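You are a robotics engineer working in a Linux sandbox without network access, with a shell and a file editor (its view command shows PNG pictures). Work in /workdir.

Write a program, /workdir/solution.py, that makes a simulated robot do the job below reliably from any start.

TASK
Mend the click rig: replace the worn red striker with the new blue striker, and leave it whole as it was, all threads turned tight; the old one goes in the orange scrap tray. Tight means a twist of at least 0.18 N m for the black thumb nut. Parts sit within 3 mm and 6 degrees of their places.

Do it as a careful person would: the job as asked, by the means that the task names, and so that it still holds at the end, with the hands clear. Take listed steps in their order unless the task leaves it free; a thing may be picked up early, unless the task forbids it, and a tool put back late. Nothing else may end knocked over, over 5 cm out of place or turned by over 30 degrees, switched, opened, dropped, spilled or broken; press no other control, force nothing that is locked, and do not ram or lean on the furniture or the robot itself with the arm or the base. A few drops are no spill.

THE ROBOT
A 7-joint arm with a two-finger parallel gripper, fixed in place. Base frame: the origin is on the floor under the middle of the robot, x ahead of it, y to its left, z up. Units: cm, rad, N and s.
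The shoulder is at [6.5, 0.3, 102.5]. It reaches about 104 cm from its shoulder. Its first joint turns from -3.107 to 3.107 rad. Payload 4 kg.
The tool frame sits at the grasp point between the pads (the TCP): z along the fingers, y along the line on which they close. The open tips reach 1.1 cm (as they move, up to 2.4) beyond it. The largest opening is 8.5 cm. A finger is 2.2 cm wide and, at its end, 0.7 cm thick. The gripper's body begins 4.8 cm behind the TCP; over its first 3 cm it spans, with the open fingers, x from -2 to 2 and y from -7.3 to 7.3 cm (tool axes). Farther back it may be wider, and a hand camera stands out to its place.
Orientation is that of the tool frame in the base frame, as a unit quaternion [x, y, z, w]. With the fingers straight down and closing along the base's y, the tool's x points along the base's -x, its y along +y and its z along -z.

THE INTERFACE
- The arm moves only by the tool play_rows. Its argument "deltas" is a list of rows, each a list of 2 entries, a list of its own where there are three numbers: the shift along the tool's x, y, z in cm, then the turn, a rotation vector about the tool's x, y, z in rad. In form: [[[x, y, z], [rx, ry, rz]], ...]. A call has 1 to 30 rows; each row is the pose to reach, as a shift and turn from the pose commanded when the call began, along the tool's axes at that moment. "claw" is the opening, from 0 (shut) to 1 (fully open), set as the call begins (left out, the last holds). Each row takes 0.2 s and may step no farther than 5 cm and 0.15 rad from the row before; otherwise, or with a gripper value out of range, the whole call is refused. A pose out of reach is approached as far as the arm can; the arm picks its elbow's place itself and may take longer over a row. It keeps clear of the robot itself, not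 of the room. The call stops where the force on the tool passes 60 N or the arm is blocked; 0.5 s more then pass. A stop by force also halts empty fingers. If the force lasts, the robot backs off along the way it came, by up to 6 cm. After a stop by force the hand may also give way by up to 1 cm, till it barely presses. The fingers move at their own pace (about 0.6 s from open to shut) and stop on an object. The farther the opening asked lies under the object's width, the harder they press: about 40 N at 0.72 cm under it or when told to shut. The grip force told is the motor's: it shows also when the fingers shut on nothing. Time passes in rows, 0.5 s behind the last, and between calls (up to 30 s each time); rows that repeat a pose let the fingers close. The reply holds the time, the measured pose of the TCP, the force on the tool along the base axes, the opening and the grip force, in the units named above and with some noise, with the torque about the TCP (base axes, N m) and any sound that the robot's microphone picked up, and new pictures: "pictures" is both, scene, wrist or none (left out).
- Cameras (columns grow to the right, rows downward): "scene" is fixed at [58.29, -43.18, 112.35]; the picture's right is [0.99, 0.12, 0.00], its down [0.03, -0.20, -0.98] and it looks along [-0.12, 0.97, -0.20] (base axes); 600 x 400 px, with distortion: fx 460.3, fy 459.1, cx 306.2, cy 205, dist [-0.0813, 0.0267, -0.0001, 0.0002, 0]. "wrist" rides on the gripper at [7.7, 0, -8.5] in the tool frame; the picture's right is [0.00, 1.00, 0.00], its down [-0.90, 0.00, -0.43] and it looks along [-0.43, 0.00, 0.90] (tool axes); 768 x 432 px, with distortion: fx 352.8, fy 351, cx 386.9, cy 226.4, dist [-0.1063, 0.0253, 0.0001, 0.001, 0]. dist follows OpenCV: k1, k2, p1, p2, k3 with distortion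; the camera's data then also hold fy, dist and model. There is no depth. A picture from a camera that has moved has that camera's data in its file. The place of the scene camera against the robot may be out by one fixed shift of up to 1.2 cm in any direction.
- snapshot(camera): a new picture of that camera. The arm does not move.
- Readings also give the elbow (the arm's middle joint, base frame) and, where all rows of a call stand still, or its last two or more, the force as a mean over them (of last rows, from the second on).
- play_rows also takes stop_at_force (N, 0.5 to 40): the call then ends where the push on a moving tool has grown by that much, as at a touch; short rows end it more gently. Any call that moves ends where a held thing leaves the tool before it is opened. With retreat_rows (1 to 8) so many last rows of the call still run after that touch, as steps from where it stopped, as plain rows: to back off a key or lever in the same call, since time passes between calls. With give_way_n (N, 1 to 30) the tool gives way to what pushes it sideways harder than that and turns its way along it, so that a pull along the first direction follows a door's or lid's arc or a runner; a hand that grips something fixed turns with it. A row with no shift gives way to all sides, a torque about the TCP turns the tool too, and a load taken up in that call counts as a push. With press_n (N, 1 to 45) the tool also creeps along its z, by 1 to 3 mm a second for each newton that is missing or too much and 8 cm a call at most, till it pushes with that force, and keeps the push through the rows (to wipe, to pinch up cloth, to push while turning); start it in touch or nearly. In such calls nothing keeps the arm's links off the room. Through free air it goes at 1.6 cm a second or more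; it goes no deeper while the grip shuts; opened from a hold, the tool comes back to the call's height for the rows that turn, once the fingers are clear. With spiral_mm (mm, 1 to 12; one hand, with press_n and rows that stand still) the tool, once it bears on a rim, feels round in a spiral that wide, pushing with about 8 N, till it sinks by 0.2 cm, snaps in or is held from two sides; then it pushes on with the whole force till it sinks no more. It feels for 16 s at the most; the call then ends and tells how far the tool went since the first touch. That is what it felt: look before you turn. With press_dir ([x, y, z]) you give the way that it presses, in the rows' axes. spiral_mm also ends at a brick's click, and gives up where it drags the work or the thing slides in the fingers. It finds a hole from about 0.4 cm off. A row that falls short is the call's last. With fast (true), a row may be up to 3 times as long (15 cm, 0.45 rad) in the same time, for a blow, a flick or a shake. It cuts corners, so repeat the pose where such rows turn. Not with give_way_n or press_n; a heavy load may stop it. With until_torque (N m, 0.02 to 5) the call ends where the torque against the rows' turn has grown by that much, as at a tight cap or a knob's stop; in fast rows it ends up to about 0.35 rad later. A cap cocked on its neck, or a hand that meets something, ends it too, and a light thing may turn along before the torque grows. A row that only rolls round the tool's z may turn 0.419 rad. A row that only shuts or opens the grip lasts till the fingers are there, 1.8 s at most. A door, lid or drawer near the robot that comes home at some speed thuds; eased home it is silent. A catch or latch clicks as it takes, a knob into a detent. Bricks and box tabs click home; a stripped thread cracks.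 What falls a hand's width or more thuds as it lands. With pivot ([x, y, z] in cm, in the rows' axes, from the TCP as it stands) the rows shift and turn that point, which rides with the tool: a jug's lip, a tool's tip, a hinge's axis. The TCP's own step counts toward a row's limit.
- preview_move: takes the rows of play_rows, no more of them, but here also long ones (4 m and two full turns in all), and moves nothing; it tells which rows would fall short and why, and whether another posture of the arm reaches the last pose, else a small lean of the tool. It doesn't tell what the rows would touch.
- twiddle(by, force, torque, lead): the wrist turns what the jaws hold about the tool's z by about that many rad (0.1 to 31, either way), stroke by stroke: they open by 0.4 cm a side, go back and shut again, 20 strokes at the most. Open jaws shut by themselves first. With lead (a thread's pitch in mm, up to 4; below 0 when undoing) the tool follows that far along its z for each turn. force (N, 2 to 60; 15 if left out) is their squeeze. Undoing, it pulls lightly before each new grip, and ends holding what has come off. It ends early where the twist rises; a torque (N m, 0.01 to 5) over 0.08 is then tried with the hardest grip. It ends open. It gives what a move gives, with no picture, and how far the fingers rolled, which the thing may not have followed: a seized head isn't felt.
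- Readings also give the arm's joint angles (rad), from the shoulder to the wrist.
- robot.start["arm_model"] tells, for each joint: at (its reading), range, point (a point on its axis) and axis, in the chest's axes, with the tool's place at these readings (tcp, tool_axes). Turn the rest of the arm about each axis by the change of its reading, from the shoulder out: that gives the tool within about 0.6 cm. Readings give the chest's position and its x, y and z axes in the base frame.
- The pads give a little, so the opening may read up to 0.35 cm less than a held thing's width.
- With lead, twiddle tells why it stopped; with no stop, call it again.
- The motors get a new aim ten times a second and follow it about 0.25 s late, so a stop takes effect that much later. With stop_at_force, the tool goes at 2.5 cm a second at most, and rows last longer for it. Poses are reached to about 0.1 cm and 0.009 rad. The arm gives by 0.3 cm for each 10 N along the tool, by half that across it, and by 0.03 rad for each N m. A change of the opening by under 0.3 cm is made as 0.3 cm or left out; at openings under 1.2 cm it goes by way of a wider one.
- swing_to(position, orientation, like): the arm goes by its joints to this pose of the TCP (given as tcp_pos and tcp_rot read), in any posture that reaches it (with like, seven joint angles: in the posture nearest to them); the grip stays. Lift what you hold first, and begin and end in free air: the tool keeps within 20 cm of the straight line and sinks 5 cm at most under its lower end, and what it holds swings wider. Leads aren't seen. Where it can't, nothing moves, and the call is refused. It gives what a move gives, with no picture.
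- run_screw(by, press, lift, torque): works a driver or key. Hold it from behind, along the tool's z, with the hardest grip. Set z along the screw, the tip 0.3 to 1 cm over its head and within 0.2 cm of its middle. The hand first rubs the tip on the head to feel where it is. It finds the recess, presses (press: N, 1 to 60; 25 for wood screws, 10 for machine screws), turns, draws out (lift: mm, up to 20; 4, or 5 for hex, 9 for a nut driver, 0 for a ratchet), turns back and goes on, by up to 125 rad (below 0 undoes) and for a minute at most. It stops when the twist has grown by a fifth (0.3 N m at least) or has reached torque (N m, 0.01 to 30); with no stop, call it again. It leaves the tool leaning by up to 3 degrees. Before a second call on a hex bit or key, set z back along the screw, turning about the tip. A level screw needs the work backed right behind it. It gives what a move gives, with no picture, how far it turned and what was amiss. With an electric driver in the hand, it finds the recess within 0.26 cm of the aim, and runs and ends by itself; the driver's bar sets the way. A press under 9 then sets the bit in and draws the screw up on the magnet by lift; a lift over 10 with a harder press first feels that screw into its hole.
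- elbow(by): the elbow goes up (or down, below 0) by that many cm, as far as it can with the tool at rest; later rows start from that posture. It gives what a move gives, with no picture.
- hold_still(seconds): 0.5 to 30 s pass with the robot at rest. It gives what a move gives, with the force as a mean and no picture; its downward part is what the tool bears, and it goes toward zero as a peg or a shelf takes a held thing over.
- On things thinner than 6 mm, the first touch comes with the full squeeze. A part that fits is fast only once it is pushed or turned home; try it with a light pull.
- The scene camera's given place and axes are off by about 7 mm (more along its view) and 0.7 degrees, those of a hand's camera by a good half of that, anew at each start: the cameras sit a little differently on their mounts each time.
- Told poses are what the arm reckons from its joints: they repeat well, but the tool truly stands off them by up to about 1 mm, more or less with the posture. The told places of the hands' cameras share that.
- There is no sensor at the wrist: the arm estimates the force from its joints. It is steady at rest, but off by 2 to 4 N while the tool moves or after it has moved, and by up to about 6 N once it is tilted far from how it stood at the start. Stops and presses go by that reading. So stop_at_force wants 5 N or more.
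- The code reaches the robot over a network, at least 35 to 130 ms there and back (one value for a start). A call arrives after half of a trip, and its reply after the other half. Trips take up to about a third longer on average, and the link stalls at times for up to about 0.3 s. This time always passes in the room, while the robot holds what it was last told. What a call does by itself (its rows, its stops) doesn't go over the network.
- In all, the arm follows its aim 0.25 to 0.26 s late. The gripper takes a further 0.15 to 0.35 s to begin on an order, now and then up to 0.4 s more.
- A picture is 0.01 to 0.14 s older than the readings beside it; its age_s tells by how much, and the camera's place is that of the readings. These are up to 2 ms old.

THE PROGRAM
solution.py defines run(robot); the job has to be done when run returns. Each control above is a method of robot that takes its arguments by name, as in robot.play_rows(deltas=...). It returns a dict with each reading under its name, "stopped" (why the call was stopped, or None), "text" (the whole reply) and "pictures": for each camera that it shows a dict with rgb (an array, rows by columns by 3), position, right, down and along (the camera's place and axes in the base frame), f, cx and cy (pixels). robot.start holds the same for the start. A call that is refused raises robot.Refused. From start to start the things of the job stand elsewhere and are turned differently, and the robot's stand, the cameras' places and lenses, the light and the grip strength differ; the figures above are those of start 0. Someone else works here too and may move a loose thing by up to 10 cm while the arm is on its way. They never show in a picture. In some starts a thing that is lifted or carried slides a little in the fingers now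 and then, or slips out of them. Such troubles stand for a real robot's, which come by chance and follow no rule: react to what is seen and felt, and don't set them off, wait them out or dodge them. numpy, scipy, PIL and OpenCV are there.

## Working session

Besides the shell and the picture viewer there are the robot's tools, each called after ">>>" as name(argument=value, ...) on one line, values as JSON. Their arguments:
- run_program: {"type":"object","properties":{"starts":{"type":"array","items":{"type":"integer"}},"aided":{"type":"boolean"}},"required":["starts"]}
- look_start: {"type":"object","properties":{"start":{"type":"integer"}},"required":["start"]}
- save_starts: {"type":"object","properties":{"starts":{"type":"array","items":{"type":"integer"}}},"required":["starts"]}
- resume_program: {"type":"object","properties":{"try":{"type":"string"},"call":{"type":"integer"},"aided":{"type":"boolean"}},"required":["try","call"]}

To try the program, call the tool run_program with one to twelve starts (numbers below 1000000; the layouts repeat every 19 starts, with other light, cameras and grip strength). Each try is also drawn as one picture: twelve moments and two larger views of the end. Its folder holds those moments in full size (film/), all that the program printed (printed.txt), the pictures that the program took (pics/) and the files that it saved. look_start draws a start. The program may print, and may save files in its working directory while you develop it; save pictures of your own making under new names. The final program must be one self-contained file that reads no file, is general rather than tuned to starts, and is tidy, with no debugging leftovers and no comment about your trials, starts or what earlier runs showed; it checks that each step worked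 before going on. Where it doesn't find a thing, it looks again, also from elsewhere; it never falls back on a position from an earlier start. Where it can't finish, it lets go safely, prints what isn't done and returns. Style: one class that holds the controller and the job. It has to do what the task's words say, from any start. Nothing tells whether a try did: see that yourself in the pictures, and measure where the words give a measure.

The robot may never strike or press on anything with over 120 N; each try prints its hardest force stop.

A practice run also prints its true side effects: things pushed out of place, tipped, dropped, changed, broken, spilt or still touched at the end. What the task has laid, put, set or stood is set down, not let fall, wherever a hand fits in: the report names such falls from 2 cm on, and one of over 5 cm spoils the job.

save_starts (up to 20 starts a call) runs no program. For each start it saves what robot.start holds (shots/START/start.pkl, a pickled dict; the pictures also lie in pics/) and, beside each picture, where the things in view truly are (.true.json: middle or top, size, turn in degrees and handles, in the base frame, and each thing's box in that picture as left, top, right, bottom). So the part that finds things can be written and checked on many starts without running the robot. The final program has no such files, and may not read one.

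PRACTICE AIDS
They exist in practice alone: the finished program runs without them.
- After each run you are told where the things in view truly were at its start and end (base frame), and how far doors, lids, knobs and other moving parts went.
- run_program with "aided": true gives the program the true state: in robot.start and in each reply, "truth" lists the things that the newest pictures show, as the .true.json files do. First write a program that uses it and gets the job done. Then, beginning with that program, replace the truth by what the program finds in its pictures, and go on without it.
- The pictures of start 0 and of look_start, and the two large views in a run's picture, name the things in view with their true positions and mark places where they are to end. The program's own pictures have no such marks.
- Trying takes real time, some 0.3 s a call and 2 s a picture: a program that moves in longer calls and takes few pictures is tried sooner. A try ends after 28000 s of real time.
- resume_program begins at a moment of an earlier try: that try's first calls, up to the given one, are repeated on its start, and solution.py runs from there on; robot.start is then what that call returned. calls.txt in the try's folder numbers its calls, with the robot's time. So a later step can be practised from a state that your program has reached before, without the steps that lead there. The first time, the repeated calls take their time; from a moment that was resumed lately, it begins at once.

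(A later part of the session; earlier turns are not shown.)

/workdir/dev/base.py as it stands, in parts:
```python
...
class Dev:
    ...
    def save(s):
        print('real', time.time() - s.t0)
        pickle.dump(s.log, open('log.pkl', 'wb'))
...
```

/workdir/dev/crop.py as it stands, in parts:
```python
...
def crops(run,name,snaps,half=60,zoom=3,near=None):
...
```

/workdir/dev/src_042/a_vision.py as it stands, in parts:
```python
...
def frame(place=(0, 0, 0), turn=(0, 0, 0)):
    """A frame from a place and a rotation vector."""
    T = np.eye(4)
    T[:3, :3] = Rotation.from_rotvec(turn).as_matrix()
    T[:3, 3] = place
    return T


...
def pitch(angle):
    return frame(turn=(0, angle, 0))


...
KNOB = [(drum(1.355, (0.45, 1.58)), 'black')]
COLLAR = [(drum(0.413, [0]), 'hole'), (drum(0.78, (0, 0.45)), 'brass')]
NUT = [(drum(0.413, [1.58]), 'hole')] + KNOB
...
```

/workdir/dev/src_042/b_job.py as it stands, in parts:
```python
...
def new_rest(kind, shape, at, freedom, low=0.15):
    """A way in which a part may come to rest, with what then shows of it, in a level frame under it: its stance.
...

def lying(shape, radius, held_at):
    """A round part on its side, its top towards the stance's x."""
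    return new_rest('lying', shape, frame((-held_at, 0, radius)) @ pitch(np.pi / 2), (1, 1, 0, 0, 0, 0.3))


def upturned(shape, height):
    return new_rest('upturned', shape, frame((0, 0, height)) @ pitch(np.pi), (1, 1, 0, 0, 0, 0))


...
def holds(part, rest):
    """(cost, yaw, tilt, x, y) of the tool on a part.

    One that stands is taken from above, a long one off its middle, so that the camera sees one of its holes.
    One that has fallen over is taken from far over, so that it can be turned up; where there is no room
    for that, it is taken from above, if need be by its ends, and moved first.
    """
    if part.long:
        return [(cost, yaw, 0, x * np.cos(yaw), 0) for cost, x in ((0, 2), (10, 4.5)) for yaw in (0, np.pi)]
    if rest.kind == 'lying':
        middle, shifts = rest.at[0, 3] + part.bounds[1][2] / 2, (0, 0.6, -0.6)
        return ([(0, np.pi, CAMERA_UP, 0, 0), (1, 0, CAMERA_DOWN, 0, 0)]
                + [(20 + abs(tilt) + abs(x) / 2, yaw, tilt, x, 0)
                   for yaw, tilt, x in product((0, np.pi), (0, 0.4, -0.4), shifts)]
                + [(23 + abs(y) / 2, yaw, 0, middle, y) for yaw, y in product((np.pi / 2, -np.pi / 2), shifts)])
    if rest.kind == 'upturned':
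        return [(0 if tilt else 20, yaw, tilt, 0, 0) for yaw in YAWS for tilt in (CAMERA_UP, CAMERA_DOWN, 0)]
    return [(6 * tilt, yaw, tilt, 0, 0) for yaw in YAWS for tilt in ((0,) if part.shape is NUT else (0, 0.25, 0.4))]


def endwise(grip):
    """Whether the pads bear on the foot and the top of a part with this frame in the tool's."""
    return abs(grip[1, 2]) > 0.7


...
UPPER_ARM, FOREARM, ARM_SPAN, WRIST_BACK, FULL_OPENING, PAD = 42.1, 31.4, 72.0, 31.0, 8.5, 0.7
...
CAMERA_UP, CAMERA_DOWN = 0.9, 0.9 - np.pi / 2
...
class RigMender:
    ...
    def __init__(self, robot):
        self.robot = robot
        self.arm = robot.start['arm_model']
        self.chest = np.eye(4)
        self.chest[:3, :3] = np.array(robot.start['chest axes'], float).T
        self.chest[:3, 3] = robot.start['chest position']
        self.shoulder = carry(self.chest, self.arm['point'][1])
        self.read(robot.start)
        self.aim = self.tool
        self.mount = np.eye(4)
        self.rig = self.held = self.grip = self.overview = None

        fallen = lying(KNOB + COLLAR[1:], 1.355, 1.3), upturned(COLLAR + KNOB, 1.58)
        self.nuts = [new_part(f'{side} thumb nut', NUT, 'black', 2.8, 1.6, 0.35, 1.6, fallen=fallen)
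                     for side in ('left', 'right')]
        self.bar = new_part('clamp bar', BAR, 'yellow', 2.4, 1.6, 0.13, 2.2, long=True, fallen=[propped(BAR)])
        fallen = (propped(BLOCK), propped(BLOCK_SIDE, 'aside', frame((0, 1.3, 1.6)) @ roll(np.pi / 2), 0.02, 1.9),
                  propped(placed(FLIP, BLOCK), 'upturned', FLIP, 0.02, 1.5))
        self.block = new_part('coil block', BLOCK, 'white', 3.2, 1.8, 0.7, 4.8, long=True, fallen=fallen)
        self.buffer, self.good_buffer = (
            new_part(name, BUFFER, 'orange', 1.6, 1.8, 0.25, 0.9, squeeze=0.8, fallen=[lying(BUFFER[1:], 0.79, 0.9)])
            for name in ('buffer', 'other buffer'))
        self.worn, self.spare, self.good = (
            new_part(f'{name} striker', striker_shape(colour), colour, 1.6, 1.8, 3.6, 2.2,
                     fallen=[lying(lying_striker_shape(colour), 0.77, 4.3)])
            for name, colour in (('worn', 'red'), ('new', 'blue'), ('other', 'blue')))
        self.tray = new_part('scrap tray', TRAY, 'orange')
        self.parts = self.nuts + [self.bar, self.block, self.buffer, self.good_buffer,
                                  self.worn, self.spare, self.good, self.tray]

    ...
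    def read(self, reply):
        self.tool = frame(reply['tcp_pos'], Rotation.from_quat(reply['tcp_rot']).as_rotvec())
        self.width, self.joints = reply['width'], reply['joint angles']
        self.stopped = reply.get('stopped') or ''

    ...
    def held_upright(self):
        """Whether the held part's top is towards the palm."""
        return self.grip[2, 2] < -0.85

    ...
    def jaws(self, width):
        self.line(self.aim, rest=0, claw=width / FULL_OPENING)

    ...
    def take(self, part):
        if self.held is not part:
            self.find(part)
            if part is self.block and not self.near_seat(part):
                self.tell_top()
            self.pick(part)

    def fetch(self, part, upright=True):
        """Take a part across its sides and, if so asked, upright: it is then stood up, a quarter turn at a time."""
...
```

```bash
cd /workdir; sed -n 420,760p src/b_job.py
```

```text
        if self.width < 1:
            raise InterruptedError('the nut is not between the fingers')
        return reply['fingers rolled']

    # ------------------------------------------------------------ room for the hand

    def known(self, *but):
        """The things whose poses are known, but for these."""
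        return [part for part in self.parts if part.pose is not None and not any(part is other for other in but)]

    def obstacles(self, *but):
        boxes = [(self.rig, bounds) for bounds in FIXTURES] + [(part.pose, part.bounds) for part in self.known(*but)]
        return boxes + ([] if self.spare.socket is None else [(self.spare.socket, STAND)])

    def ranked(self, options, boxes, lift):
        """Of (cost, tool pose, opening) options, the poses that the arm can reach and rise from, the roomiest first."""
        free = []
        for cost, goal, opening in options:
            balls = hand_balls(opening)
            points = carry(goal, balls[:, :3])
            room = np.array([(gap(points, pose, bounds) - balls[:, 3]).min() for pose, bounds in boxes])
            if room.min() > -0.15:
                free.append((cost + (np.maximum(1 - room, 0) ** 2).sum(), len(free), goal))
        for _, _, goal in sorted(free):
            if all(self.posture(pose) is not None for pose in (goal, raised(goal, lift), self.over(goal))):
                yield goal

    def handiest(self, goals, lift, most=6):
        """The first of these tool poses to which the load can be carried low, or else the very first; or None."""
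        tried = []
        for goal in islice(goals, most):
            if self.low_way(raised(goal, lift)):
                return goal
            tried.append(goal)
        return tried[0] if tried else None

    def twist(self, goal):
        """The cost of turning the camera away from along the rig, and of a long turn of the wrist with a load."""
        if self.held and not self.held_upright():
            return 0.5 * np.linalg.norm(rotvec(inv(self.aim) @ goal))
        wrist = self.wrist_from_shoulder(goal)
        turn = abs(wrap(heading(goal) - np.arctan2(wrist[1], wrist[0])) - self.joints[6]) if self.held else 0
        return 0.15 * abs(wrap(heading(goal) - heading(self.rig))) + 0.2 * max(turn - 1, 0)

    def plan_grip(self, part, pose):
        """The tool's pose for taking a part that rests at this pose, or None."""
        rest, stance = resting(part, pose)
        goals = [(cost, stance @ hold_on(part, rest, *hold)) for cost, *hold in holds(part, rest)]
        options = [(cost + self.twist(goal), goal, jaws_around(part, inv(goal) @ pose)) for cost, goal in goals]
        return next(self.ranked(options, self.obstacles(part), max(part.hover, part.draw + 1)), None)

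    def plan_place(self, part, stance, rest):
        """The held part's pose as it rests at a stance, a round one turned so that the hand has room; or None.

        Leaning fingers may touch down a little before the part. One that is not yet standing is
        laid so that a leaning hand can take it again.
        """
        def will_do(goal):
            if rest is part.rests[0]:
                return True
            again = self.plan_grip(part, goal @ self.grip)
            return again is not None and again[2, 2] > -0.9

        early = 0.0 if self.held_upright() else 0.5
        goals = [raised(stance, early) @ spin(yaw) @ rest.at @ spin(turn) @ inv(self.grip)
                 for yaw in (YAWS[:1] if part.long else YAWS) for turn in rest.turns]
        options = [(self.twist(goal), goal, jaws_around(part, self.grip)) for goal in goals]
        goals = (raised(goal, -early) for goal in self.ranked(options, self.obstacles(part), part.draw + 1))
        goal = self.handiest(filter(will_do, goals), 3.5)
        return None if goal is None else goal @ self.grip

    def plan_scrap(self):
        """Tool poses that put the held striker's tip on the tray's floor while it leans far over or lies."""
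        options, leans = [], (0.7, 0.9, 1.05) if self.held_upright() else (np.pi / 2,)
        for yaw, lean, turn in product(YAWS, leans, (0, np.pi)):
            pose = self.tray.pose @ spin(yaw) @ frame((3, 0, TRAY_FLOOR + 0.25)) @ pitch(-lean) @ spin(turn)
            options.append((np.sin(yaw) ** 2 - 3 * lean, pose @ inv(self.grip), jaws_around(self.worn, self.grip)))
        return self.ranked(options, self.obstacles(self.worn, self.tray), 4)

    # ------------------------------------------------------------ seeing

    def look(self):
        view = make_view(self.robot.snapshot(camera='wrist')['pictures']['wrist'])
        view.eye = view.told @ self.mount
        view.hand = [carry(self.tool, solid) for solid in finger_solids(self.width)]
        return view

    def lookout(self, x, y, yaw=0.0, height=24.0):
        """A pose for looking down on the table, in the rig's frame."""
        return self.within_reach(self.rig @ frame((x, y, height), (0, 0, yaw)) @ DOWN)

    def blockers(self, part, pose, shape):
        """Solids that may stand between the camera and a part of this pose and shape."""
        top = max(carry(pose, solid)[:, 2].max() for solid, _ in shape) - self.rig[2, 3]
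        studs = [carry(self.rig, drum(0.4 if top > BLOCK_Z else 0.8, (top, RIG_TOP), x)) for x in (-STUD_X, STUD_X)]
        solids = [carry(other.pose, solid) for other in self.known(part, self.tray)
                  for solid, colour in other.shape if colour != 'hole']
        return (studs if top < RIG_TOP - 0.5 else []) + [
            solid for solid in solids if solid[:, 2].max() > self.rig[2, 3] + top - 0.3]

    def match(self, view, part, guess, shape, freedom, least=0.6):
        """The fit of a part's shape near a guess, if the picture bears it out."""
        found = fit([view], guess, shape, freedom, self.blockers(part, guess, shape), reaches=(12, 6, 3, 2.5))
        return found if found.match > least and found.count >= (40 if part.long else 10) else None

    def near_seat(self, part):
        if part.pose is None or part.home is None:
            return False
        x, y, z = (inv(part.home) @ part.pose)[:3, 3]
        return np.hypot(x, y) < 1.0 and z > -1

    def on_seat(self, view, part, height=0.0):
        """The part's pose, if the picture shows it about this high over its seat; its very home, if it is there."""
        shape = KNOB if part.shape is NUT else part.shape
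        found = self.match(view, part, raised(part.home, height), shape, (0.03, 0.03, 0.4, 0, 0, 0))
        return found and (part.home if apart(found.pose, part.home) < 0.22 else found.pose)

    def levels(self, part):
        """What a part may rest on: (pose, bounds, height of its top)."""
        boxes = [(self.rig, WORK_PLACE)]
        if part.home is not None:
            boxes += [(self.rig, PLATE)] + [(other.pose, other.bounds) for other in self.known(part) if other.long]
        return [(pose, bounds, pose[2, 3] + bounds[1][2]) for pose, bounds in boxes]

    def marks(self, view, part, rest, size, height):
        """Place and heading of each patch of a part's colour and size at this height, or of its holes or coils."""
        if part is self.block:
            pairs = coil_pairs(view, height) if rest.kind == 'aside' else hole_pairs(view, height, 2 * STUD_X)
            return [span(pair)[:2] for pair in pairs]
        found = [span(on_level(view, patch, height)) for patch in colour_patches(view, part.colour)]
        return [(place, yaw) for place, yaw, length in found if 0.6 * size[0] < length < 1.5 * np.linalg.norm(size)]

    def guesses(self, view, part, rest):
        """Rough stances for a part that rests this way: where it was last, and where the picture has marks of it."""
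        was, last = (None, self.rig) if part.pose is None else resting(part, part.pose)
        body = next(solid for solid, colour in rest.shape if colour == part.colour)
        size = np.ptp(np.concatenate([solid for solid, _ in rest.shape]), axis=0)
        size[0], turn = np.ptp(body[:, 0]), heading(last)
        if part.long and rest is not part.rests[0] and was:
            yield last
        for pose, bounds, level in self.levels(part):
            level += {'standing': part.foot, 'propped': 0.5}.get(rest.kind, 0)
            stances = [frame((*last[:2, 3], level), (0, 0, turn))] if was is rest and not self.near_seat(part) else []
            for place, yaw in self.marks(view, part, rest, size, level + body[:, 2].mean()):
                yaws = [turn + wrap(yaw - turn, np.pi) if size[0] > 1.2 * size[1] else turn]
                stances += [frame(place, (0, 0, yaw)) @ frame(-body.mean(0))
                            for yaw in (yaw + YAWS[::3] if rest.kind == 'lying' else yaws)]
            for stance in stances:
                local = (inv(pose) @ stance)[:2, 3]
                if np.all((local > bounds[0][:2]) & (local < bounds[1][:2])):
                    yield stance

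    def is_other(self, part, pose):
        """Whether a look-alike of the part is known to be at this pose."""
        middle = frame(np.mean(part.bounds, axis=0))
        return any(other.colour == part.colour and apart(other.pose @ middle, pose @ middle) < 1.5
                   for other in self.known(part, self.tray))

    def sight(self, view, part):
        """A part's pose in this picture: on its seat, as it was last, or however else it is best borne out.

        A long part's outline is the same upside down and end for end, so it is taken to be the way round it was.
        """
        for height in np.arange(0, part.draw + 0.1, 0.8) if self.near_seat(part) else ():
            pose = self.on_seat(view, part, height)
            if pose is not None:
                return pose
        was, last = (part.rests[0], self.rig) if part.pose is None else resting(part, part.pose)
        rests = [rest for rest in part.rests if not part.long or rest.at[2, 2] * was.at[2, 2] > -0.5]
        best, most = None, -np.inf
        for rest in sorted(rests, key=lambda rest: rest is not was):
            guesses = sorted(self.guesses(view, part, rest), key=lambda guess: round(apart(guess, last), 2))
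            for k, guess in enumerate(guesses[:32 if rest.kind == 'lying' else 8]):
                expected, fallen = rest is was and k == 0, rest is not part.rests[0]
                least = (0.45 if expected else 0.7) if fallen else 0.6
                found = self.match(view, part, guess, rest.shape, rest.freedom, least)
                if not found or (fallen and found.count < 13):
                    continue
                pose = found.pose @ rest.at
                if part.long and pose[:3, 0] @ part.pose[:3, 0] < 0:
                    pose = pose @ spin(np.pi)
                if self.is_other(part, pose):
                    continue
                if expected and found.match > 0.85:
                    return pose
                score = (2 * found.count - found.sought) * (0.7 if fallen and not expected else 1)
                if score > most:
                    best, most = pose, score
        return best

    def find(self, part):
        """Look for a part from above where it was last, then from all round the rig."""
        places = [(x, y) for y in (-17, -6, 6) for x in (-24, -8, 8, 24)]
        if part.pose is not None:
            x, y, _ = (inv(self.rig) @ part.pose)[:3, 3]
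            places = [(x + 2, y), (x + 9, y - 5)] + sorted(places, key=lambda p: np.hypot(p[0] - x, p[1] - y))
        for k, (x, y) in enumerate(places):
            if not self.cross_to(self.lookout(x, y, height=24 if k == 0 else 29)):
                continue
            if k > 0 and not self.held:
                self.jaws(FULL_OPENING)
            self.read(self.robot.hold_still(seconds=0.5))
            self.overview = self.look()
            pose = self.sight(self.overview, part)
            if pose is not None:
                part.pose = pose
                self.overview.hand += [carry(pose, solid) for solid, _ in part.shape]
                return
        raise RuntimeError(f'the {part.name} is nowhere to be seen')

    def tell_top(self):
        """Unless the coil block plainly stands upright, look at which of two opposite faces bears the discs."""
        def discs(pose):
            face = inv(self.rig) @ pose @ frame((0, 0, 10))
            yaw = np.arctan2(face[1, 2], face[0, 2]) if face[2, 2] < 0.5 else np.pi / 2
            if face[2, 2] < -0.5 or not self.cross_to(self.lookout(*face[:2, 3], yaw, 22.7)):
                return DISCS_SHOW
            self.read(self.robot.hold_still(seconds=0.5))
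            return disc_contrast(self.look(), pose)

        pose = self.block.pose
        if pose[2, 2] < 0.5 or disc_contrast(self.overview, pose) < DISCS_SHOW:
            self.block.pose = max(pose, pose @ FLIP, key=discs)

    def see_grip(self):
        """Measure how the held part lies in the fingers; False if the picture shows it nowhere near as thought.

        One that leans far from the fingers' line shows too little outline, and is taken to lie as it was gripped.
        """
        part = self.held
        if self.grip[2, 2] > -0.72:
            return True
        view = self.look()
        pads = frame((0, 0, finger_reach(part.width) - PAD))
        squash = np.diag([1, min(self.width / part.width, 1) if part.squeeze else 1, 1, 1])
        start, shape = self.tool @ pads, placed(squash @ inv(pads) @ self.grip, part.shape)
        blockers = self.blockers(part, start, shape)

        def measure(guess, sink=0.3, tip=0.05):
            freedom = (0.3, 0.03, sink, 0, tip, 0.01 * part.long)
            return fit([view], guess, shape, freedom, blockers, reaches=(14, 7, 3, 2.5))

        found, slid = measure(start, 0, 0), measure(start)
        if found.sought < 12:
            return True
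        corners = np.concatenate([solid for solid, _ in shape])
        differs = np.linalg.norm(carry(slid.pose, corners) - carry(found.pose, corners), axis=1).max() > 0.25
        telling = found.sought > 25
        if (differs and telling) or found.match < min(slid.match - 0.15, 0.7):
            found = slid
        if found.match < (0.6 if telling else 0.3):
            found = max((measure(start @ frame((x, 0, z)) @ pitch(tip)) for x, z, tip in SLIDES), key=lambda f: f.match)
            if found.match < 0.7:
                return False
        self.grip = squared(part, inv(self.tool) @ found.pose @ inv(pads) @ self.grip)
        part.pose = self.tool @ self.grip
        return True

    def find_rig(self):
        """The rig's rough pose from the scene camera, or else from the hand's camera as the arm looks around."""
        found = spot_rig(make_view(self.robot.start['pictures']['scene']))
        for bearing in (0, 0.8, -0.8, 1.6, -1.6):
            if not found and self.swing(moved(spin(bearing) @ frame((45, 0, 10)) @ DOWN, self.shoulder)):
                scene = make_view(self.robot.snapshot(camera='scene')['pictures']['scene'])
                found = spot_rig(scene) or spot_rig(self.look())
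        if not found:
            raise RuntimeError('the rig is nowhere to be seen')
        self.rig = found.pose

    def touch_bar(self):
        """How much higher the clamp bar's top is felt than it was seen."""
        self.jaws(0)
        top, heights = self.rig @ frame((0, 0, BAR_TOP + finger_reach(0))) @ DOWN, []
        self.must_go(raised(top, 3))
        for _ in range(4):
            if self.feel(raised(top, -3), 5):
                heights.append(self.tool[2, 3] - top[2, 3])
            self.must_go(raised(self.aim, 0.8))
            if len(heights) > 1 and abs(heights[-1] - heights[-2]) < 0.06:
                return np.mean(heights[-2:])
        raise InterruptedError('the clamp bar cannot be felt')

    def survey(self):
        """Fix the rig's pose and the camera's seat on the hand, from all round and by a touch on the bar."""
        self.mount, views = np.eye(4), []
        self.leave_own_head()
        self.find_rig()
        self.face_front(self.posture(self.lookout(*SURVEY[0])))
        for place in SURVEY:
            if self.swing(self.lookout(*place)):
                self.read(self.robot.hold_still(seconds=0.5))
                views.append(self.look())
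            if 0 < len(views) <= 2:
                found = fit(views[-1:], self.rig, RIG, (3, 3, 3, 0, 0, 0.1), reaches=(64, 32, 16, 8, 4))
                found = found if found.match > 0.62 else spot_rig(views[-1])
                if not found and len(views) == 2:
                    raise InterruptedError('the rig cannot be made out from close by')
                self.rig = found.pose if found else self.rig
        mount_freedom = (1, 1, 1, 0.02, 0.02, 0.02)
        found = fit(views, self.rig, RIG, (1, 1, 1, 0, 0, 0.05), (), mount_freedom, (48, 24, 12, 6, 3))
        if len(views) < 5 or found.match < 0.7:
            raise InterruptedError('the pictures of the rig do not agree')
        self.rig = found.pose
        error = self.touch_bar()
        self.rig = raised(self.rig, error)
        self.mount = inv(views[0].told) @ raised(views[0].told @ found.mount, error)
        for view in views:
            view.eye = view.told @ self.mount
        found = fit(views, self.rig, RIG, (1, 1, 0, 0, 0, 0.05), (), mount_freedom, (6, 3, 2.5))
        self.rig, self.mount = found.pose, self.mount @ found.mount
        for view in views:
            view.eye = view.told @ self.mount
        self.take_stock(views)

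    def take_stock(self, views):
        """Note the places of the upper parts, and find the tray and the spare striker."""
        for part, place, spot in ((self.nuts[0], (-STUD_X, 0, NUT_Z), (-24, -11.5)),
                                  (self.nuts[1], (STUD_X, 0, NUT_Z), (18, -11.5)),
                                  (self.bar, (0, 0, BAR_Z), (0, -18.5)), (self.block, (0, 0, BLOCK_Z), (0, -11.5))):
            part.pose = part.home = self.rig @ frame(place)
            part.spot = spot
        self.spare.foot = SPARE_Z
        for part in (self.tray, self.spare):
            part.pose = next((pose for pose in (self.sight(view, part) for view in views) if pose is not None), None)
            self.find(part)
        self.spare.socket = self.spare.pose

    def tell_strikers(self):
        """See which of the two strikers is the red one."""
        for y in (-10, -16, -6):
            self.travel(self.lookout(2, y))
            view = self.look()
            red = likeness(view.rgb, 'red')
            bodies = [carry(self.rig, drum(0.6, (STRIKER_Z + 2.4, STRIKER_Z + 5), x)) for x in (-STRIKER_X, STRIKER_X)]
            left, right = (red[covered(view, [body], 0)].mean() for body in bodies)
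            if abs(left - right) > 0.2:
                break
        else:
            raise RuntimeError('no red striker is to be seen in the rig')
        side = -STRIKER_X if left > right else STRIKER_X
        for part, x, z in ((self.worn, side, STRIKER_Z), (self.buffer, side, BUFFER_Z),
```

```bash
cd /workdir; sed -n 760,1085p src/b_job.py
```

```text
        for part, x, z in ((self.worn, side, STRIKER_Z), (self.buffer, side, BUFFER_Z),
                           (self.good, -side, STRIKER_Z), (self.good_buffer, -side, BUFFER_Z)):
            part.pose = part.home = self.rig @ frame((x, 0, z))
        self.spare.home = self.worn.socket = self.worn.home
        self.buffer.spot = self.worn.spot = self.spare.spot = (-15, -11.5)

    def confirm(self, part):
        """Make sure that a part just let go sits in its place, if need be by a second look from higher up."""
        if self.on_seat(self.look(), part) is not part.home:
            self.find(part)
            if part.pose is not part.home:
                raise InterruptedError(f'the {part.name} does not sit right')
        part.pose = part.home

    def in_tray(self):
        """Whether the red striker is seen to lie in the tray."""
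        self.find(self.tray)
        view = self.look()
        for patch in colour_patches(view, 'red'):
            middle, _, length = span(on_level(view, patch, self.rig[2, 3] + TRAY_FLOOR + 0.8))
            if length > 2 and gap(middle[None], self.tray.pose, self.tray.bounds)[0] < -0.3:
                return True
        return False

    # ------------------------------------------------------------ handling

    def reach_for(self, part):
        """Bring the open jaws around a part, after a last look from close by."""
        for _ in range(4):
            goal = self.plan_grip(part, part.pose)
            if goal is None:
                raise InterruptedError(f'there is no room to take the {part.name}')
            self.jaws(jaws_around(part, inv(goal) @ part.pose))
            self.travel(raised(goal, part.hover))
            pose = self.sight(self.look(), part)
            if pose is None:
                raise InterruptedError(f'the {part.name} is no longer where it was seen')
            shift, part.pose = pose @ inv(part.pose), pose
            if apart(shift @ goal, goal) < 0.6 and np.linalg.norm(rotvec(shift)) < 0.15:
                goal = shift @ goal
                self.must_go(raised(goal, part.hover - 0.8), step=0.4, rest=0)
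                if not self.line(goal, step=0.4, rest=2, stop_at_force=10) and apart(self.tool, goal) > 0.3:
                    raise InterruptedError(f'the fingers met something beside the {part.name}')
                return
        raise InterruptedError(f'the {part.name} does not keep still')

    def unscrew(self, nut):
        """Turn the nut between the jaws until it is off its thread and held; one that sits high may just lift off."""
        if nut.pose[2, 3] - nut.home[2, 3] > NUT_ENTERED - 0.3:
            self.jaws(0)
            if not self.feel(raised(self.aim, 0.8), step=0.1):
                return
        options = {}
        for _ in range(7):
            self.twiddle(-31, **options)
            if 'come off' in self.stopped:
                return
            options = {'torque': 1.0} if self.stopped else {}

    def pick(self, part):
        """Take a part that has just been found, a nut off its thread, and draw it clear."""
        self.reach_for(part)
        grip, seated = inv(self.tool) @ part.pose, self.near_seat(part)
        if part.foot and part.pose[2, 2] > 0.9 and not seated:
            part.socket, seated = part.pose, True
        if part.shape is NUT and seated:
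            self.unscrew(part)
        else:
            self.jaws(part.squeeze)
        if not -0.6 < self.width - breadth(part, grip) < 0.3:
            self.jaws(jaws_around(part, grip))
            raise InterruptedError(f'the fingers missed the {part.name}')
        self.held, self.grip = part, squared(part, grip)
        part.pose = self.tool @ self.grip
        if part.long and not seated and not self.see_grip():
            self.held = None
            raise InterruptedError(f'the {part.name} is not between the fingers as it should be')
        self.must_go(raised(self.aim, part.draw + 1 if seated else 1), step=0.3, rest=0, stop_at_force=20)

    def release(self):
        part, self.held = self.held, None
        self.jaws(jaws_around(part, self.grip))
        self.must_go(raised(self.aim, part.hover), step=0.8)

    def spots(self, part, grid=FRONT_ROWS, margin=3.5):
        """Places of a grid on the table that are clear of all that is known: the part's own first, or the nearest."""
        low, high = part.bounds
        plan = box(np.linspace(low[0], high[0], 9), (low[1], high[1]), [0.5])
        boxes = self.obstacles(part)[1:]
        near = part.spot if self.held_upright() else ((inv(self.rig) @ part.pose)[0, 3], -11.5)
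        for x, y, yaw in sorted(product(*grid), key=lambda p: np.hypot(p[0] - near[0], p[1] - near[1])):
            pose = self.rig @ frame((x, y, 0), (0, 0, yaw))
            points = carry(pose, plan)
            if gap(points, self.rig, TABLE).max() < 0 and all(gap(points, *entry).min() > margin for entry in boxes):
                yield pose

    def looks_bare(self, part, spot, pose=None):
        """Whether a spot is bare: seen from just above or, if part or hand hide too much, before it was taken."""
        low, high = part.bounds
        patch = carry(spot, box(np.arange(low[0] - 1.5, high[0] + 1.5, 0.3),
                                np.arange(low[1] - 2, high[1] + 2, 0.3), [0]))
        if part.long or not self.held_upright():
            return is_bare(self.overview, patch, [])
        self.travel(raised(pose, 3.5) @ inv(self.grip))
        return is_bare(self.look(), patch, [carry(part.pose, solid) for solid, _ in part.shape])

    def free_place(self, part):
        """A pose on the table for the held part, as upright as the grip allows; if possible bare, and by a low way."""
        for rest in part.rests if part.socket is None else part.rests[1:]:
            poses = []
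            for spot in self.spots(part):
                pose = self.plan_place(part, spot, rest) if len(poses) < 12 else None
                if pose is not None:
                    poses.append(pose)
                    if self.low_way(raised(pose, 3.5) @ inv(self.grip)) and self.looks_bare(part, spot, pose):
                        return pose
            if poses:
                return poses[0]
        raise InterruptedError(f'there is no free place for the {part.name}')

    def set_down(self, part, pose):
        """Lower the held part by feel to this pose on the table."""
        self.travel(raised(pose, 3.5) @ inv(self.grip))
        self.see_grip()
        self.must_go(raised(pose, 1.5) @ inv(self.grip), step=0.4, rest=0, stop_at_force=10)
        if not self.feel(raised(pose, -1.5) @ inv(self.grip)):
            raise InterruptedError(f'the table is not felt under the {part.name}')
        part.pose = pose

    def tip_over(self, part):
        """Set a long part on an edge, just past its balance, and let it settle a quarter turn nearer to upright."""
        corners = carry(self.grip, box(*np.transpose(part.bounds)))
        across, deep = np.ptp(corners[:, 1:], axis=0)
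        side, lean = -np.sign(self.grip[1, 2]) if endwise(self.grip) else 1, np.arctan2(across, deep) + 0.13
        edge = frame((corners[:, 0].mean(), side * across / 2, corners[:, 2].max()))
        options = []
        for spot in self.spots(part, ALL_ROUND, 2.0):
            goal = spot @ DOWN @ frame((0, -side * deep / 2, 0)) @ roll(side * lean) @ inv(edge)
            cost = self.twist(goal) + apart(goal, self.aim) / 20 + (0 if self.looks_bare(part, spot) else 2)
            options.append((cost, goal, across + 0.6))
        goal = self.handiest(self.ranked(options, self.obstacles(part), 3.5), 3.5, 20)
        if goal is None:
            raise InterruptedError(f'there is no room to turn the {part.name} over')
        self.set_down(part, goal @ self.grip)
        self.held, part.pose = None, goal @ edge @ roll(side * (np.pi / 2 - lean)) @ inv(edge) @ self.grip
        self.jaws(across + 0.6)
        self.must_go(self.aim @ frame((0, 0, -5)), step=0.4)

    def enters_socket(self, part):
        try:
            self.seat(part, part.socket, part.draw)
        except InterruptedError:
            if not self.held:
                raise
            return False
        return True

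    def park(self, part):
        """Set the held part down in its socket or, failing that, on the table."""
        if part.long and not self.held_upright():
            return self.tip_over(part)
        if part.socket is None or not self.enters_socket(part):
            self.set_down(part, self.free_place(part))
        self.release()

    def seat(self, part, place, depth):
        """Lower the held part into or onto its seat; where it meets a rim, lift it a little and try close by.

        The last rim of a long part is the step on the studs. A harder push is only given well below that.
        """
        pose = self.plan_place(part, place, part.rests[0])
        if pose is None:
            raise InterruptedError(f'there is no room to seat the {part.name}')
        rim = self.rig[2, 3] + BAR_TOP - pose[2, 3] if part.long else depth
        slack, start = min(0.45 * rim, 1.0), depth + 0.6

        def height():
            return part.pose[2, 3] - pose[2, 3]

        self.travel(raised(pose, depth + 2.5) @ inv(self.grip))
        for shift in PROBES:
            if not self.see_grip():
                raise InterruptedError(f'the {part.name} has shifted in the fingers')
            goal = moved(pose, shift) @ inv(self.grip)
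            self.line(raised(goal, start), step=0.4, rest=2, stop_at_force=10)
            self.feel(raised(goal, -0.7), step=0.1)
            if 0.3 < height() < rim - 0.6:
                self.feel(raised(goal, -0.7), 12)
            if height() < slack and self.see_grip() and -0.45 < height() < slack:
                return
            if height() < 0:
                break
            start = max(height(), rim) + 0.4
            self.must_go(raised(self.aim, start - height()), step=0.4, rest=0)
        raise InterruptedError(f'the {part.name} would not go on its seat')

    def regroup(self):
        """Get the hand empty and clear."""
        if self.held:
            try:
                self.line(raised(self.aim, 2), step=0.5, stop_at_force=20)
                self.park(self.held)
            except InterruptedError as trouble:
                print(f'while setting down: {trouble}')
        if not self.held:
            self.jaws(max(self.width, 3.4))
            self.line(raised(self.aim, 2), step=0.5, stop_at_force=20)

    def attempt(self, step, *arguments):
        """Do a step, starting it anew after a slip, a miss or a part that has been moved."""
        for _ in range(6):
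            try:
                return step(*arguments)
            except InterruptedError as trouble:
                print(f'trying again: {trouble}')
                self.regroup()
        raise RuntimeError('the same step went wrong again and again')

    # ------------------------------------------------------------ the job

    def take(self, part):
        if self.held is not part:
            self.find(part)
            if part is self.block and not self.near_seat(part):
                self.tell_top()
            self.pick(part)

    def fetch(self, part, upright=True):
        """Take a part across its sides and, if so asked, upright: it is then stood up, a quarter turn at a time."""
        for _ in range(6):
            self.take(part)
            if self.held_upright() if upright else not endwise(self.grip):
                return
            self.park(part)
        raise InterruptedError(f'the {part.name} cannot be stood up')

    def take_off(self, part):
        self.take(part)
        self.park(part)

    def put_on(self, part):
        self.fetch(part)
        self.seat(part, part.home, part.draw)
        self.release()
        self.confirm(part)

    def screw_on(self, nut):
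        """Start a nut on its stud and turn it until the twist holds, with the fingers no longer rolling."""
        self.fetch(nut)
        self.seat(nut, raised(nut.home, NUT_ENTERED), nut.draw - NUT_ENTERED)
        self.held = None
        for _ in range(7):
            if self.twiddle(31, torque=NUT_TORQUE) < 0.3 and 'torque asked' in self.stopped:
                break
        else:
            raise InterruptedError(f'the {nut.name} does not tighten')
        self.must_go(raised(self.aim, 3.5), step=0.8)
        self.confirm(nut)

    def lay_in_tray(self):
        """Lower the held striker until it touches the tray's floor; tell whether the tray was still there."""
        self.see_grip()
        goal = next((goal for goal in self.plan_scrap() if self.glide(raised(goal, 4)) or self.cross_to(goal)), None)
        if goal is None:
            raise InterruptedError('there is no room to reach into the tray')
        self.must_go(raised(goal, 4), step=2.0)
        found = self.match(self.look(), self.tray, self.tray.pose, TRAY, self.tray.rests[0].freedom)
        if not found or apart(found.pose, self.tray.pose) > 0.8:
            self.find(self.tray)
            return False
        self.must_go(raised(goal, 1.5), step=0.4, rest=0, stop_at_force=10)
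        self.feel(raised(goal, -0.3), 5)
        return True

    def scrap(self, striker):
        """Lay the striker in the tray, unless it has come to lie there at an earlier attempt."""
        if self.held or not self.in_tray():
            self.fetch(striker, upright=False)
            if not any(self.lay_in_tray() for _ in range(4)):
                raise InterruptedError('the tray does not keep still')
            self.release()
            if not self.in_tray():
                raise InterruptedError('the worn striker is not in the tray')
        striker.pose = None

    def steps(self):
        """The job, step by step: (words, method, arguments)."""
        upper = self.nuts + [self.bar, self.block]
        return ([('find the rig, the tray and the new striker', self.survey, ())]
                + [(f'take off the {part.name}', self.take_off, (part,)) for part in upper]
                + [('tell the worn striker from the good one', self.tell_strikers, ()),
                   ('take off the buffer', self.take_off, (self.buffer,)),
                   ('lay the worn striker in the tray', self.scrap, (self.worn,))]
                + [(f'put on the {part.name}', self.put_on, (part,))
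                   for part in (self.spare, self.buffer, self.block, self.bar)]
                + [(f'tighten the {nut.name}', self.screw_on, (nut,)) for nut in self.nuts])

    def withdraw(self):
        """End with the hand empty and well above the rig; a part that cannot be parked is set down by feel."""
        try:
            if self.held:
                self.regroup()
            if self.held:
                self.cross_to(self.lookout(*self.held.spot))
                self.feel(raised(self.aim, self.rig[2, 3] - self.aim[2, 3]), 8, step=0.5)
                self.release()
            if self.rig is not None:
                self.cross_to(self.lookout(0, -10, height=28))
        except (InterruptedError, RuntimeError) as trouble:
            print(f'could not withdraw: {trouble}')

    def mend(self):
        left = self.steps()
        try:
            while left:
                self.attempt(left[0][1], *left[0][2])
                left.pop(0)
        except (RuntimeError, self.robot.Refused) as trouble:
            print(f'stopped: {trouble}. Not done: ' + '; '.join(words for words, _, _ in left))
        self.withdraw()
        if not left:
            print('the rig is mended and the worn striker lies in the tray')


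def run(robot):
    RigMender(robot).mend()
```

```bash
cd /workdir; cat src/c_dev.py; echo ------; cat dev/x5.py; echo ------; cat dev/res.py; echo ------; cat dev/psetup.py; echo ------; cat dev/p803.py; echo ------; cat dev/off.py; echo -----; cat dev/crop.py
```

```text
import pickle, time, traceback
np.set_printoptions(precision=2, suppress=True, linewidth=200)
TRACE = open('trace.txt', 'w')
def T(*a): print(*a, file=TRACE, flush=True)
class Spy:
    def __init__(s, robot):
        s._r = robot; s.start = robot.start; s.Refused = robot.Refused; s.log = [('start', {}, robot.start)]; s.m = None; s.states = []; s.truth = robot.start.get('truth', [])
    def __getattr__(s, name):
        def call(**kw):
            try: r = getattr(s._r, name)(**kw)
            except s.Refused as e:
                T(f'!!! refused {name}: {str(e)[:150]}'); raise
            if name == 'preview_move':
                s.log.append((name, kw, {**s.log[-1][2], **r})); T(f'[{len(s.log) - 1}] preview {len(kw["deltas"])} {r["text"][:170]}'); return r
            s.log.append((name, kw, r)); n = len(s.log) - 1; m = s.m
            if name == 'snapshot':
                s.truth = r.get('truth', []); T(f'[{n}] snap {kw["camera"]}'); return r
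            if m.rig is not None:
                tool = inv(m.rig) @ frame(r['tcp_pos'], Rotation.from_quat(r['tcp_rot']).as_rotvec())
                opts = ' '.join(f'{k}={v:.2f}' for k, v in kw.items() if isinstance(v, (int, float)))
                more = [l for l in r['text'].split('\n') if l.split(':')[0] not in ('time', 'tcp_pos', 'tcp_rot', 'force', 'mean force', 'torque', 'width', 'finger_force', 'elbow', 'chest position', 'chest axes', 'joint angles', 'strokes', "joints allow a turn about the tool's z of")]
                more = ' | '.join(more).replace(": the force on the tool changed by as much as was asked; the commanded pose now lies on the row's line, as far along as the tool got", ' TOUCH')
                T(f"[{n}] {name[:5]} t={r['time']} {tool[:3, 3]} y{np.degrees(heading(tool)):.1f} w={r['width']} Fz={r['force'][2]} {opts} {more[:260]}")
            return r
        return call
def truth_near(spy, pose, part):
    mid = carry(pose, (0, 0, {'black': 0.78}.get(part.colour, part.bounds[1][2] / 2)))
    c = [(np.linalg.norm(np.array(t['centre']) - mid), k) for k, t in enumerate(spy.truth) if 'centre' in t and part.name.split()[-1] in t['name']]
    if not c: return ''
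    t = spy.truth[min(c)[1]]
    return f"err {spy.m.rig[:3, :3].T @ (mid - t['centre'])} tilt {t.get('tilt')}"
_fit = fit
def fit(views, *a, **k):
    f = _fit(views, *a, **k); T(f'      fit m{f.match:.2f} n{f.count}'); return f
def instrument(spy, m):
    def wrap_(name, after=None):
        f = getattr(m, name)
        def g(*a):
            if after is None: T(f'--- {name} {getattr(a[0], "name", "") if a else ""}')
            try: r = f(*a)
            except InterruptedError as e:
                if after is None: T(f'!!! {name}: {e}')
                raise
            if after: after(r, *a)
            return r
        setattr(m, name, g)
    for n in ('find', 'pick', 'park', 'seat', 'confirm', 'regroup', 'release'): wrap_(n)
    loc = lambda P: f'{(inv(m.rig) @ P)[:3, 3]} y{np.degrees(heading(inv(m.rig) @ P)):.1f}'
    wrap_('sight', lambda r, v, p, *a: T(f'    sight {p.name}', None if r is None else resting(p, r)[0].kind + ' ' + loc(resting(p, r)[1]) + f' up{r[2, 2]:.3f} ' + truth_near(spy, r, p)))
    wrap_('on_seat', lambda r, v, p, *a: T(f'    on_seat {p.name}', None if r is None else loc(r) + ' ' + truth_near(spy, r, p)))
    def sg(r):
        d = lambda G: f'{G[:3, 3]} p{np.degrees(np.arctan2(-G[0, 2], -G[2, 2])):.1f}'
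        T('    grip', r, d(m.grip), truth_near(spy, m.tool @ m.grip, m.held))
    wrap_('see_grip', sg)
    at_ = m.attempt
    def attempt(step, *a):
        k = len(spy.states); T(f'=== step {k} {step.__name__} {a[0].name if a else ""} call {len(spy.log) - 1}')
        spy.states.append((len(spy.log) - 1, pickle.dumps({k: v for k, v in vars(m).items() if k != 'robot' and not callable(v)})))
        return at_(step, *a)
    m.attempt = attempt
    def sv(r):
        T('RIG', np.round(m.rig[:3, 3], 3).tolist(), np.degrees(heading(m.rig)).round(3), 'mount', m.mount[:3, 3], rotvec(m.mount) * 1000)
        spy.cal = (m.rig, m.mount)
    wrap_('survey', sv)
AFTER = lambda m: None
_Mender, _run = RigMender, run
def run(robot):
    global RigMender
    spy = Spy(robot); spy.cal = None
    def make(r):
        spy.m = _Mender(r); instrument(spy, spy.m); return spy.m
    RigMender = make
    try: _run(spy); AFTER(spy.m)
    except Exception:
        T(traceback.format_exc()); raise
    finally:
        pickle.dump((spy.log, spy.cal), open('log.pkl', 'wb')); pickle.dump(spy.states, open('states.pkl', 'wb'))
------

_instrument = instrument
def instrument(spy, m):
    _instrument(spy, m)
    rng = np.random.default_rng(int(spy.start['pictures']['scene']['rgb'].astype(np.int64).sum()))
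    steps = rng.choice([1, 2, 3, 4, 6, 7, 8, 9, 10, 11, 12, 13], 3, replace=False, p=np.array([2, 2, 2, 3, 2, 2, 3, 2, 3, 2, 1, 1]) / 25)
    left = {int(k): rng.uniform(3, 32) for k in steps}; T('DROPS', left)
    plain = spy.play_rows
    def play_rows(**kw):
        step = len(spy.states) - 1
        if m.held is None or step not in left or 'claw' in kw or 'stop_at_force' in kw and left[step] > 3:
            return plain(**kw)
        rows = kw['deltas']; run = np.cumsum(np.linalg.norm(np.diff([[0, 0, 0]] + [r[0] for r in rows], axis=0), axis=1))
        if run[-1] <= left[step]:
            left[step] -= run[-1]; return plain(**kw)
        k = int(np.searchsorted(run, left.pop(step))); r = plain(**{**kw, 'deltas': rows[:k + 1]})
        if r.get('stopped'): return r
        T('>>> DROP', m.held.name, (inv(m.rig) @ frame(r['tcp_pos'], Rotation.from_quat(r['tcp_rot']).as_rotvec()) @ m.grip)[:3, 3])
        inv0 = inv(frame(*rows[k])); more = [inv0 @ frame(*row) for row in rows[k:k + 4]]
        plain(deltas=[[P[:3, 3].tolist(), rotvec(P).tolist()] for P in more], claw=(m.width + 0.6) / 8.5)
        r = plain(deltas=[[[0, 0, 0], [0, 0, 0]]], claw=0.0 if not m.held.long else (m.width - 0.7) / 8.5)
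        return {**r, 'stopped': 'the held thing left the tool; the pose is the measured one'}
    spy.play_rows = play_rows
------
"""usage: res.py RUN STEP body.py -> builds solution.py that runs body(m, spy) from RUN's state at STEP"""
import sys,pickle,numpy as np
run,step=sys.argv[1],int(sys.argv[2])
call,blob=pickle.load(open(f'/workdir/runs/{run}/states.pkl','rb'))[step]
v=pickle.loads(blob); ls=lambda a: None if a is None else np.array(a).tolist()
arm={k:ls(x) for k,x in v['arm'].items() if not isinstance(x,str)}
parts={p.name:dict(pose='home' if p.pose is not None and p.pose is p.home else ls(p.pose),home=ls(p.home),socket=ls(p.socket),spot=p.spot,foot=p.foot) for p in v['parts']}
src=''.join(open(f'/workdir/src/{f}').read() for f in ('a_vision.py','b_job.py','c_dev.py'))
src+=f'''
ARM={arm!r}; STATE={dict(rig=ls(v['rig']),mount=ls(v['mount']),aim=ls(v['aim']),tool=ls(v['tool']))!r}; PARTS={parts!r}; WIDTH={v['width']}
{open(sys.argv[3]).read()}
def run(robot):
    robot.start['arm_model']=ARM
    if 'tcp_pos' not in robot.start or 'chest axes' not in robot.start: robot.start.update(robot.hold_still(seconds=0.5))
    spy=Spy(robot); m=spy.m=_Mender(spy); instrument(spy,m)
    for k,x in STATE.items(): setattr(m,k,np.array(x))
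    for p in m.parts:
        d=PARTS[p.name]; arr=lambda a: None if a is None else np.array(a)
        p.home,p.socket,p.foot=arr(d['home']),arr(d['socket']),d['foot']; p.spot=d['spot'] or p.spot
        p.pose=p.home if d['pose']=='home' else arr(d['pose'])
    try: body(m,spy)
    except Exception: T(traceback.format_exc())
    pickle.dump((spy.log,(m.rig,m.mount)),open('log.pkl','wb')); pickle.dump(spy.states, open('states.pkl', 'wb'))
'''
open('/workdir/solution.py','w').write(src); print('resume at call',call)
------

def setup(m, red=-1.6, tray=(-26, 4), parked=('nuts', 'bar', 'block')):
    m.rig, m.mount = RIG0, MOUNT0
    for part, place, spot in ((m.nuts[0], (-STUD_X, 0, NUT_Z), (-24, -11.5)),(m.nuts[1], (STUD_X, 0, NUT_Z), (18, -11.5)),(m.bar, (0, 0, BAR_Z), (0, -18.5)), (m.block, (0, 0, BLOCK_Z), (0, -11.5))):
        part.home=m.rig@frame(place); part.spot=spot; part.pose=m.rig@frame((*spot,0))
    for part, x, z in ((m.spare,red,STRIKER_Z),(m.buffer,red,BUFFER_Z),(m.good,-red,STRIKER_Z),(m.good_buffer,-red,BUFFER_Z)):
        part.pose=part.home=m.rig@frame((x,0,z))
    m.buffer.spot=m.worn.spot=m.spare.spot=(-15,-11.5); m.spare.foot=SPARE_Z
    m.tray.pose=m.rig@frame((*tray,0)); m.spare.socket=m.rig@frame((22,4,SPARE_Z)); m.worn.socket=m.worn.home=m.spare.home
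------

def mend(m):
    setup(m); b = m.block
    m.find(b); m.tell_top(); b.pose = b.pose @ FLIP; m.pick(b); m.tip_over(b)
    T('NOW UPTURNED IN TRUTH')
    for words, step, args in m.steps()[-4:]: m.attempt(step, *args); print(words)
    m.withdraw()
_Mender.mend = mend
------
import sys, pickle, json, glob, time; sys.path[:0]=['/tmp','/workdir/dev']
from S import *
np.set_printoptions(precision=2,suppress=True,linewidth=200)
def rig_of(n):
    t=json.load(open(glob.glob(f'/workdir/shots/{n}/pics/*scene.true.json')[0])); t=t if isinstance(t,list) else t['things']
    bar=next(x for x in t if 'clamp bar' in x['name']); return frame((*bar['centre'][:2],75),(0,0,np.radians(bar['yaw'])))
def mender(n,rig=None):
    s=pickle.load(open(f'/workdir/shots/{n}/start.pkl','rb'))
    m=RigMender(SimpleNamespace(start=s,preview_move=lambda deltas:{})); m.rig=rig_of(n) if rig is None else rig
    for part, place, spot in ((m.nuts[0], (-STUD_X, 0, NUT_Z), (-24, -11.5)),(m.nuts[1], (STUD_X, 0, NUT_Z), (18, -11.5)),(m.bar, (0, 0, BAR_Z), (0, -18.5)), (m.block, (0, 0, BLOCK_Z), (0, -11.5))):
        part.home=m.rig@frame(place); part.spot=spot; part.pose=m.rig@frame((*spot,0))
    for part, x, z in ((m.spare,-1.6,STRIKER_Z),(m.buffer,-1.6,BUFFER_Z),(m.good,1.6,STRIKER_Z),(m.good_buffer,1.6,BUFFER_Z)):
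        part.pose=part.home=m.rig@frame((x,0,z))
    m.buffer.spot=m.worn.spot=m.spare.spot=(-15,-11.5); m.spare.foot=SPARE_Z
    m.tray.pose=m.rig@frame((-26,4,0)); m.spare.socket=m.rig@frame((22,4,SPARE_Z)); m.worn.socket=m.worn.home=m.spare.home
    return m
-----
"""crop.py RUN name snaps... : crops round the true place"""
from off import *
from PIL import Image
def crops(run,name,snaps,half=60,zoom=3,near=None):
    log,cal=pickle.load(open(f'/workdir/runs/{run}/log.pkl','rb')); ims=[]
    for n in snaps:
        r=log[n][2]; v=make_view(r['pictures']['wrist']); v.eye=v.told@cal[1]
        c=[t for t in r['truth'] if name in t['name']]
        if not c: ims.append(cv2.resize(r['pictures']['wrist']['rgb'],(2*half*zoom,)*2)); continue
        t=min(c,key=lambda t:np.linalg.norm(carry(inv(cal[0]),t['centre'])[:2]-near)) if near else c[0]
        print(run,n,carry(inv(cal[0]),t['centre']),t.get('tilt'),t.get('yaw'))
        p=project(v,[t['centre']])[0]; im=cv2.getRectSubPix(r['pictures']['wrist']['rgb'],(2*half,2*half),tuple(map(float,p)))
        ims.append(cv2.resize(im,None,fx=zoom,fy=zoom,interpolation=cv2.INTER_CUBIC))
    return np.hstack(ims)
```

```bash
cd /workdir; python3 - <<'E'
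import re
p='src/b_job.py'; s=open(p).read()
def sub(a,b):
    global s
    assert s.count(a)==1,(s.count(a),a); s=s.replace(a,b)
sub("claw=width / FULL_OPENING)","claw=min(width / FULL_OPENING, 1))")
sub('''def lying(shape, radius, held_at):
    """A round part on its side, its top towards the stance's x."""
    return new_rest('lying', shape, frame((-held_at, 0, radius)) @ pitch(np.pi / 2), (1, 1, 0, 0, 0, 0.3))
''','''def lying(shape, height, held_at, lean=np.pi / 2):
    """A round part on its side or leaning on two rims, its top towards the stance's x, its foot's middle this high."""
    return new_rest('lying', shape, frame((-held_at, 0, height)) @ pitch(lean), (1, 1, 0, 0, 0, 0.3))
''')
sub('''        middle, shifts = rest.at[0, 3] + part.bounds[1][2] / 2, (0, 0.6, -0.6)
        return ([(0, np.pi, CAMERA_UP, 0, 0), (1, 0, CAMERA_DOWN, 0, 0)]
                + [(20 + abs(tilt) + abs(x) / 2, yaw, tilt, x, 0)
                   for yaw, tilt, x in product((0, np.pi), (0, 0.4, -0.4), shifts)]
                + [(23 + abs(y) / 2, yaw, 0, middle, y) for yaw, y in product((np.pi / 2, -np.pi / 2), shifts)])
''','''        lean, middle, shifts = np.arccos(rest.at[2, 2]), rest.at[0, 3] + part.bounds[1][2] / 2, (0, 0.6, -0.6)
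        ends = (np.pi / 2, -np.pi / 2) if lean > 1.5 else ()
        return ([(0, np.pi, CAMERA_DOWN + lean, 0, 0), (1, 0, CAMERA_UP - lean, 0, 0)]
                + [(20 + abs(tilt) + abs(x) / 2, yaw, tilt, x, 0)
                   for yaw, tilt, x in product((0, np.pi), (0, 0.4, -0.4), shifts)]
                + [(23 + abs(y) / 2, yaw, 0, middle, y) for yaw, y in product(ends, shifts)])
''')
sub('''        fallen = lying(KNOB + COLLAR[1:], 1.355, 1.3), upturned(COLLAR + KNOB, 1.58)
''','''        fallen = (lying(KNOB + COLLAR[1:], 1.355, 1.3), upturned(COLLAR + KNOB, 1.58),
                  lying(NUT + COLLAR[1:], 0.48, 0.66, lean=0.72))
''')
sub('''    def fetch(self, part, upright=True):
        """Take a part across its sides and, if so asked, upright: it is then stood up, a quarter turn at a time."""
        for _ in range(6):
            self.take(part)
            if self.held_upright() if upright else not endwise(self.grip):
                return
''','''    def fetch(self, part, lean):
        """Take a part across its sides, at most this far off the fingers' line; stand it up first if need be."""
        for _ in range(6):
            self.take(part)
            if -self.grip[2, 2] >= np.cos(lean) and not endwise(self.grip):
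                return
''')
sub("        self.fetch(part)\n","        self.fetch(part, lean=0.55)\n")
sub("        self.fetch(nut)\n","        self.fetch(nut, lean=0.15)\n")
sub("self.fetch(striker, upright=False)","self.fetch(striker, lean=np.pi)")
open(p,'w').write(s)
E
dev/mk.sh; cd dev; cat > t20.py <<'E'
from crop import *
a=crops('042_start105','thumb',[110,114,134,138],near=None)
b=crops('042_start107','thumb',[90,94,114,118],near=None)
Image.fromarray(np.vstack([a,b])).save('/tmp/a.png')
E
python3 t20.py; grep -n "DROP\|sight\|snap" ../runs/042_start105/trace.txt | sed -n 1,200p | awk '/DROP /{f=1} f' | head -30;  grep -n "DROP\|sight\|snap" ../runs/042_start107/trace.txt | awk '/DROP /{f=1} f' | head -30
```

```text
042_start105 110 [-23.97 -11.46   0.76] 0 90.0
042_start105 114 [-23.97 -11.46   0.76] 0 90.0
042_start105 134 [-23.97 -11.46   0.76] 0 90.0
042_start105 138 [-23.97 -11.46   0.76] 0 90.0
042_start107 90 [-24.15 -11.5    0.82] 0 42.0
042_start107 94 [-24.15 -11.5    0.82] 0 42.0
042_start107 114 [-24.15 -11.5    0.82] 0 42.0
042_start107 118 [-24.15 -11.5    0.82] 0 42.0
93:>>> DROP left thumb nut [-15.56  -7.47   3.48]
104:[65] snap wrist
153:    sight left thumb nut standing [-15.68  -7.47  -0.  ] y-75.8 up1.000 err [-0.13 -0.04  0.02] tilt 0
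158:[69] snap wrist
200:    sight left thumb nut standing [-15.63  -7.44   0.  ] y-75.8 up1.000 err [-0.07 -0.01  0.02] tilt 0
211:[79] snap wrist
212:[80] snap wrist
226:[88] snap wrist
229:    sight right thumb nut standing [ 8.8 -0.  14.6] y-0.0 up1.000 err [-0.04  0.    0.02] tilt 0
234:[92] snap wrist
237:    sight right thumb nut standing [ 8.8 -0.  14.6] y-0.0 up1.000 err [-0.04  0.    0.02] tilt 0
249:>>> DROP right thumb nut [ 17.96 -11.43   3.55]
260:[110] snap wrist
282:    sight right thumb nut None
286:[114] snap wrist
332:    sight right thumb nut None
336:[118] snap wrist
385:    sight right thumb nut None
389:[122] snap wrist
438:    sight right thumb nut None
442:[126] snap wrist
490:    sight right thumb nut None
494:[130] snap wrist
543:    sight right thumb nut None
547:[134] snap wrist
577:    sight right thumb nut lying [ 17.81 -11.64   0.  ] y70.1 up0.000 err [-0.12 -0.25  0.29] tilt 42
582:[138] snap wrist
604:    sight right thumb nut None
613:[144] snap wrist
655:    sight right thumb nut None
191:>>> DROP right thumb nut [ 16.82 -10.06   3.48]
202:[90] snap wrist
204:    sight right thumb nut None
208:[94] snap wrist
252:    sight right thumb nut None
256:[98] snap wrist
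288:    sight right thumb nut None
292:[102] snap wrist
324:    sight right thumb nut None
328:[106] snap wrist
374:    sight right thumb nut None
378:[110] snap wrist
427:    sight right thumb nut None
431:[114] snap wrist
473:    sight right thumb nut standing [13.89 -6.67  0.  ] y-135.1 up1.000 err [ 0.21  0.08 -0.04] tilt 180
478:[118] snap wrist
518:    sight right thumb nut None
527:[124] snap wrist
529:    sight right thumb nut standing [13.81 -6.73  0.  ] y-135.1 up1.000 err [ 0.14  0.02 -0.04] tilt 180
534:[128] snap wrist
575:    sight right thumb nut None
584:[134] snap wrist
586:    sight right thumb nut standing [13.83 -6.74  0.  ] y-135.1 up1.000 err [ 0.16  0.01 -0.04] tilt 180
591:[138] snap wrist
631:    sight right thumb nut None
640:[144] snap wrist
642:    sight right thumb nut standing [13.85 -6.73  0.  ] y-135.1 up1.000 err [ 0.17  0.02 -0.04] tilt 180
647:[148] snap wrist
683:    sight right thumb nut None
692:[154] snap wrist
```

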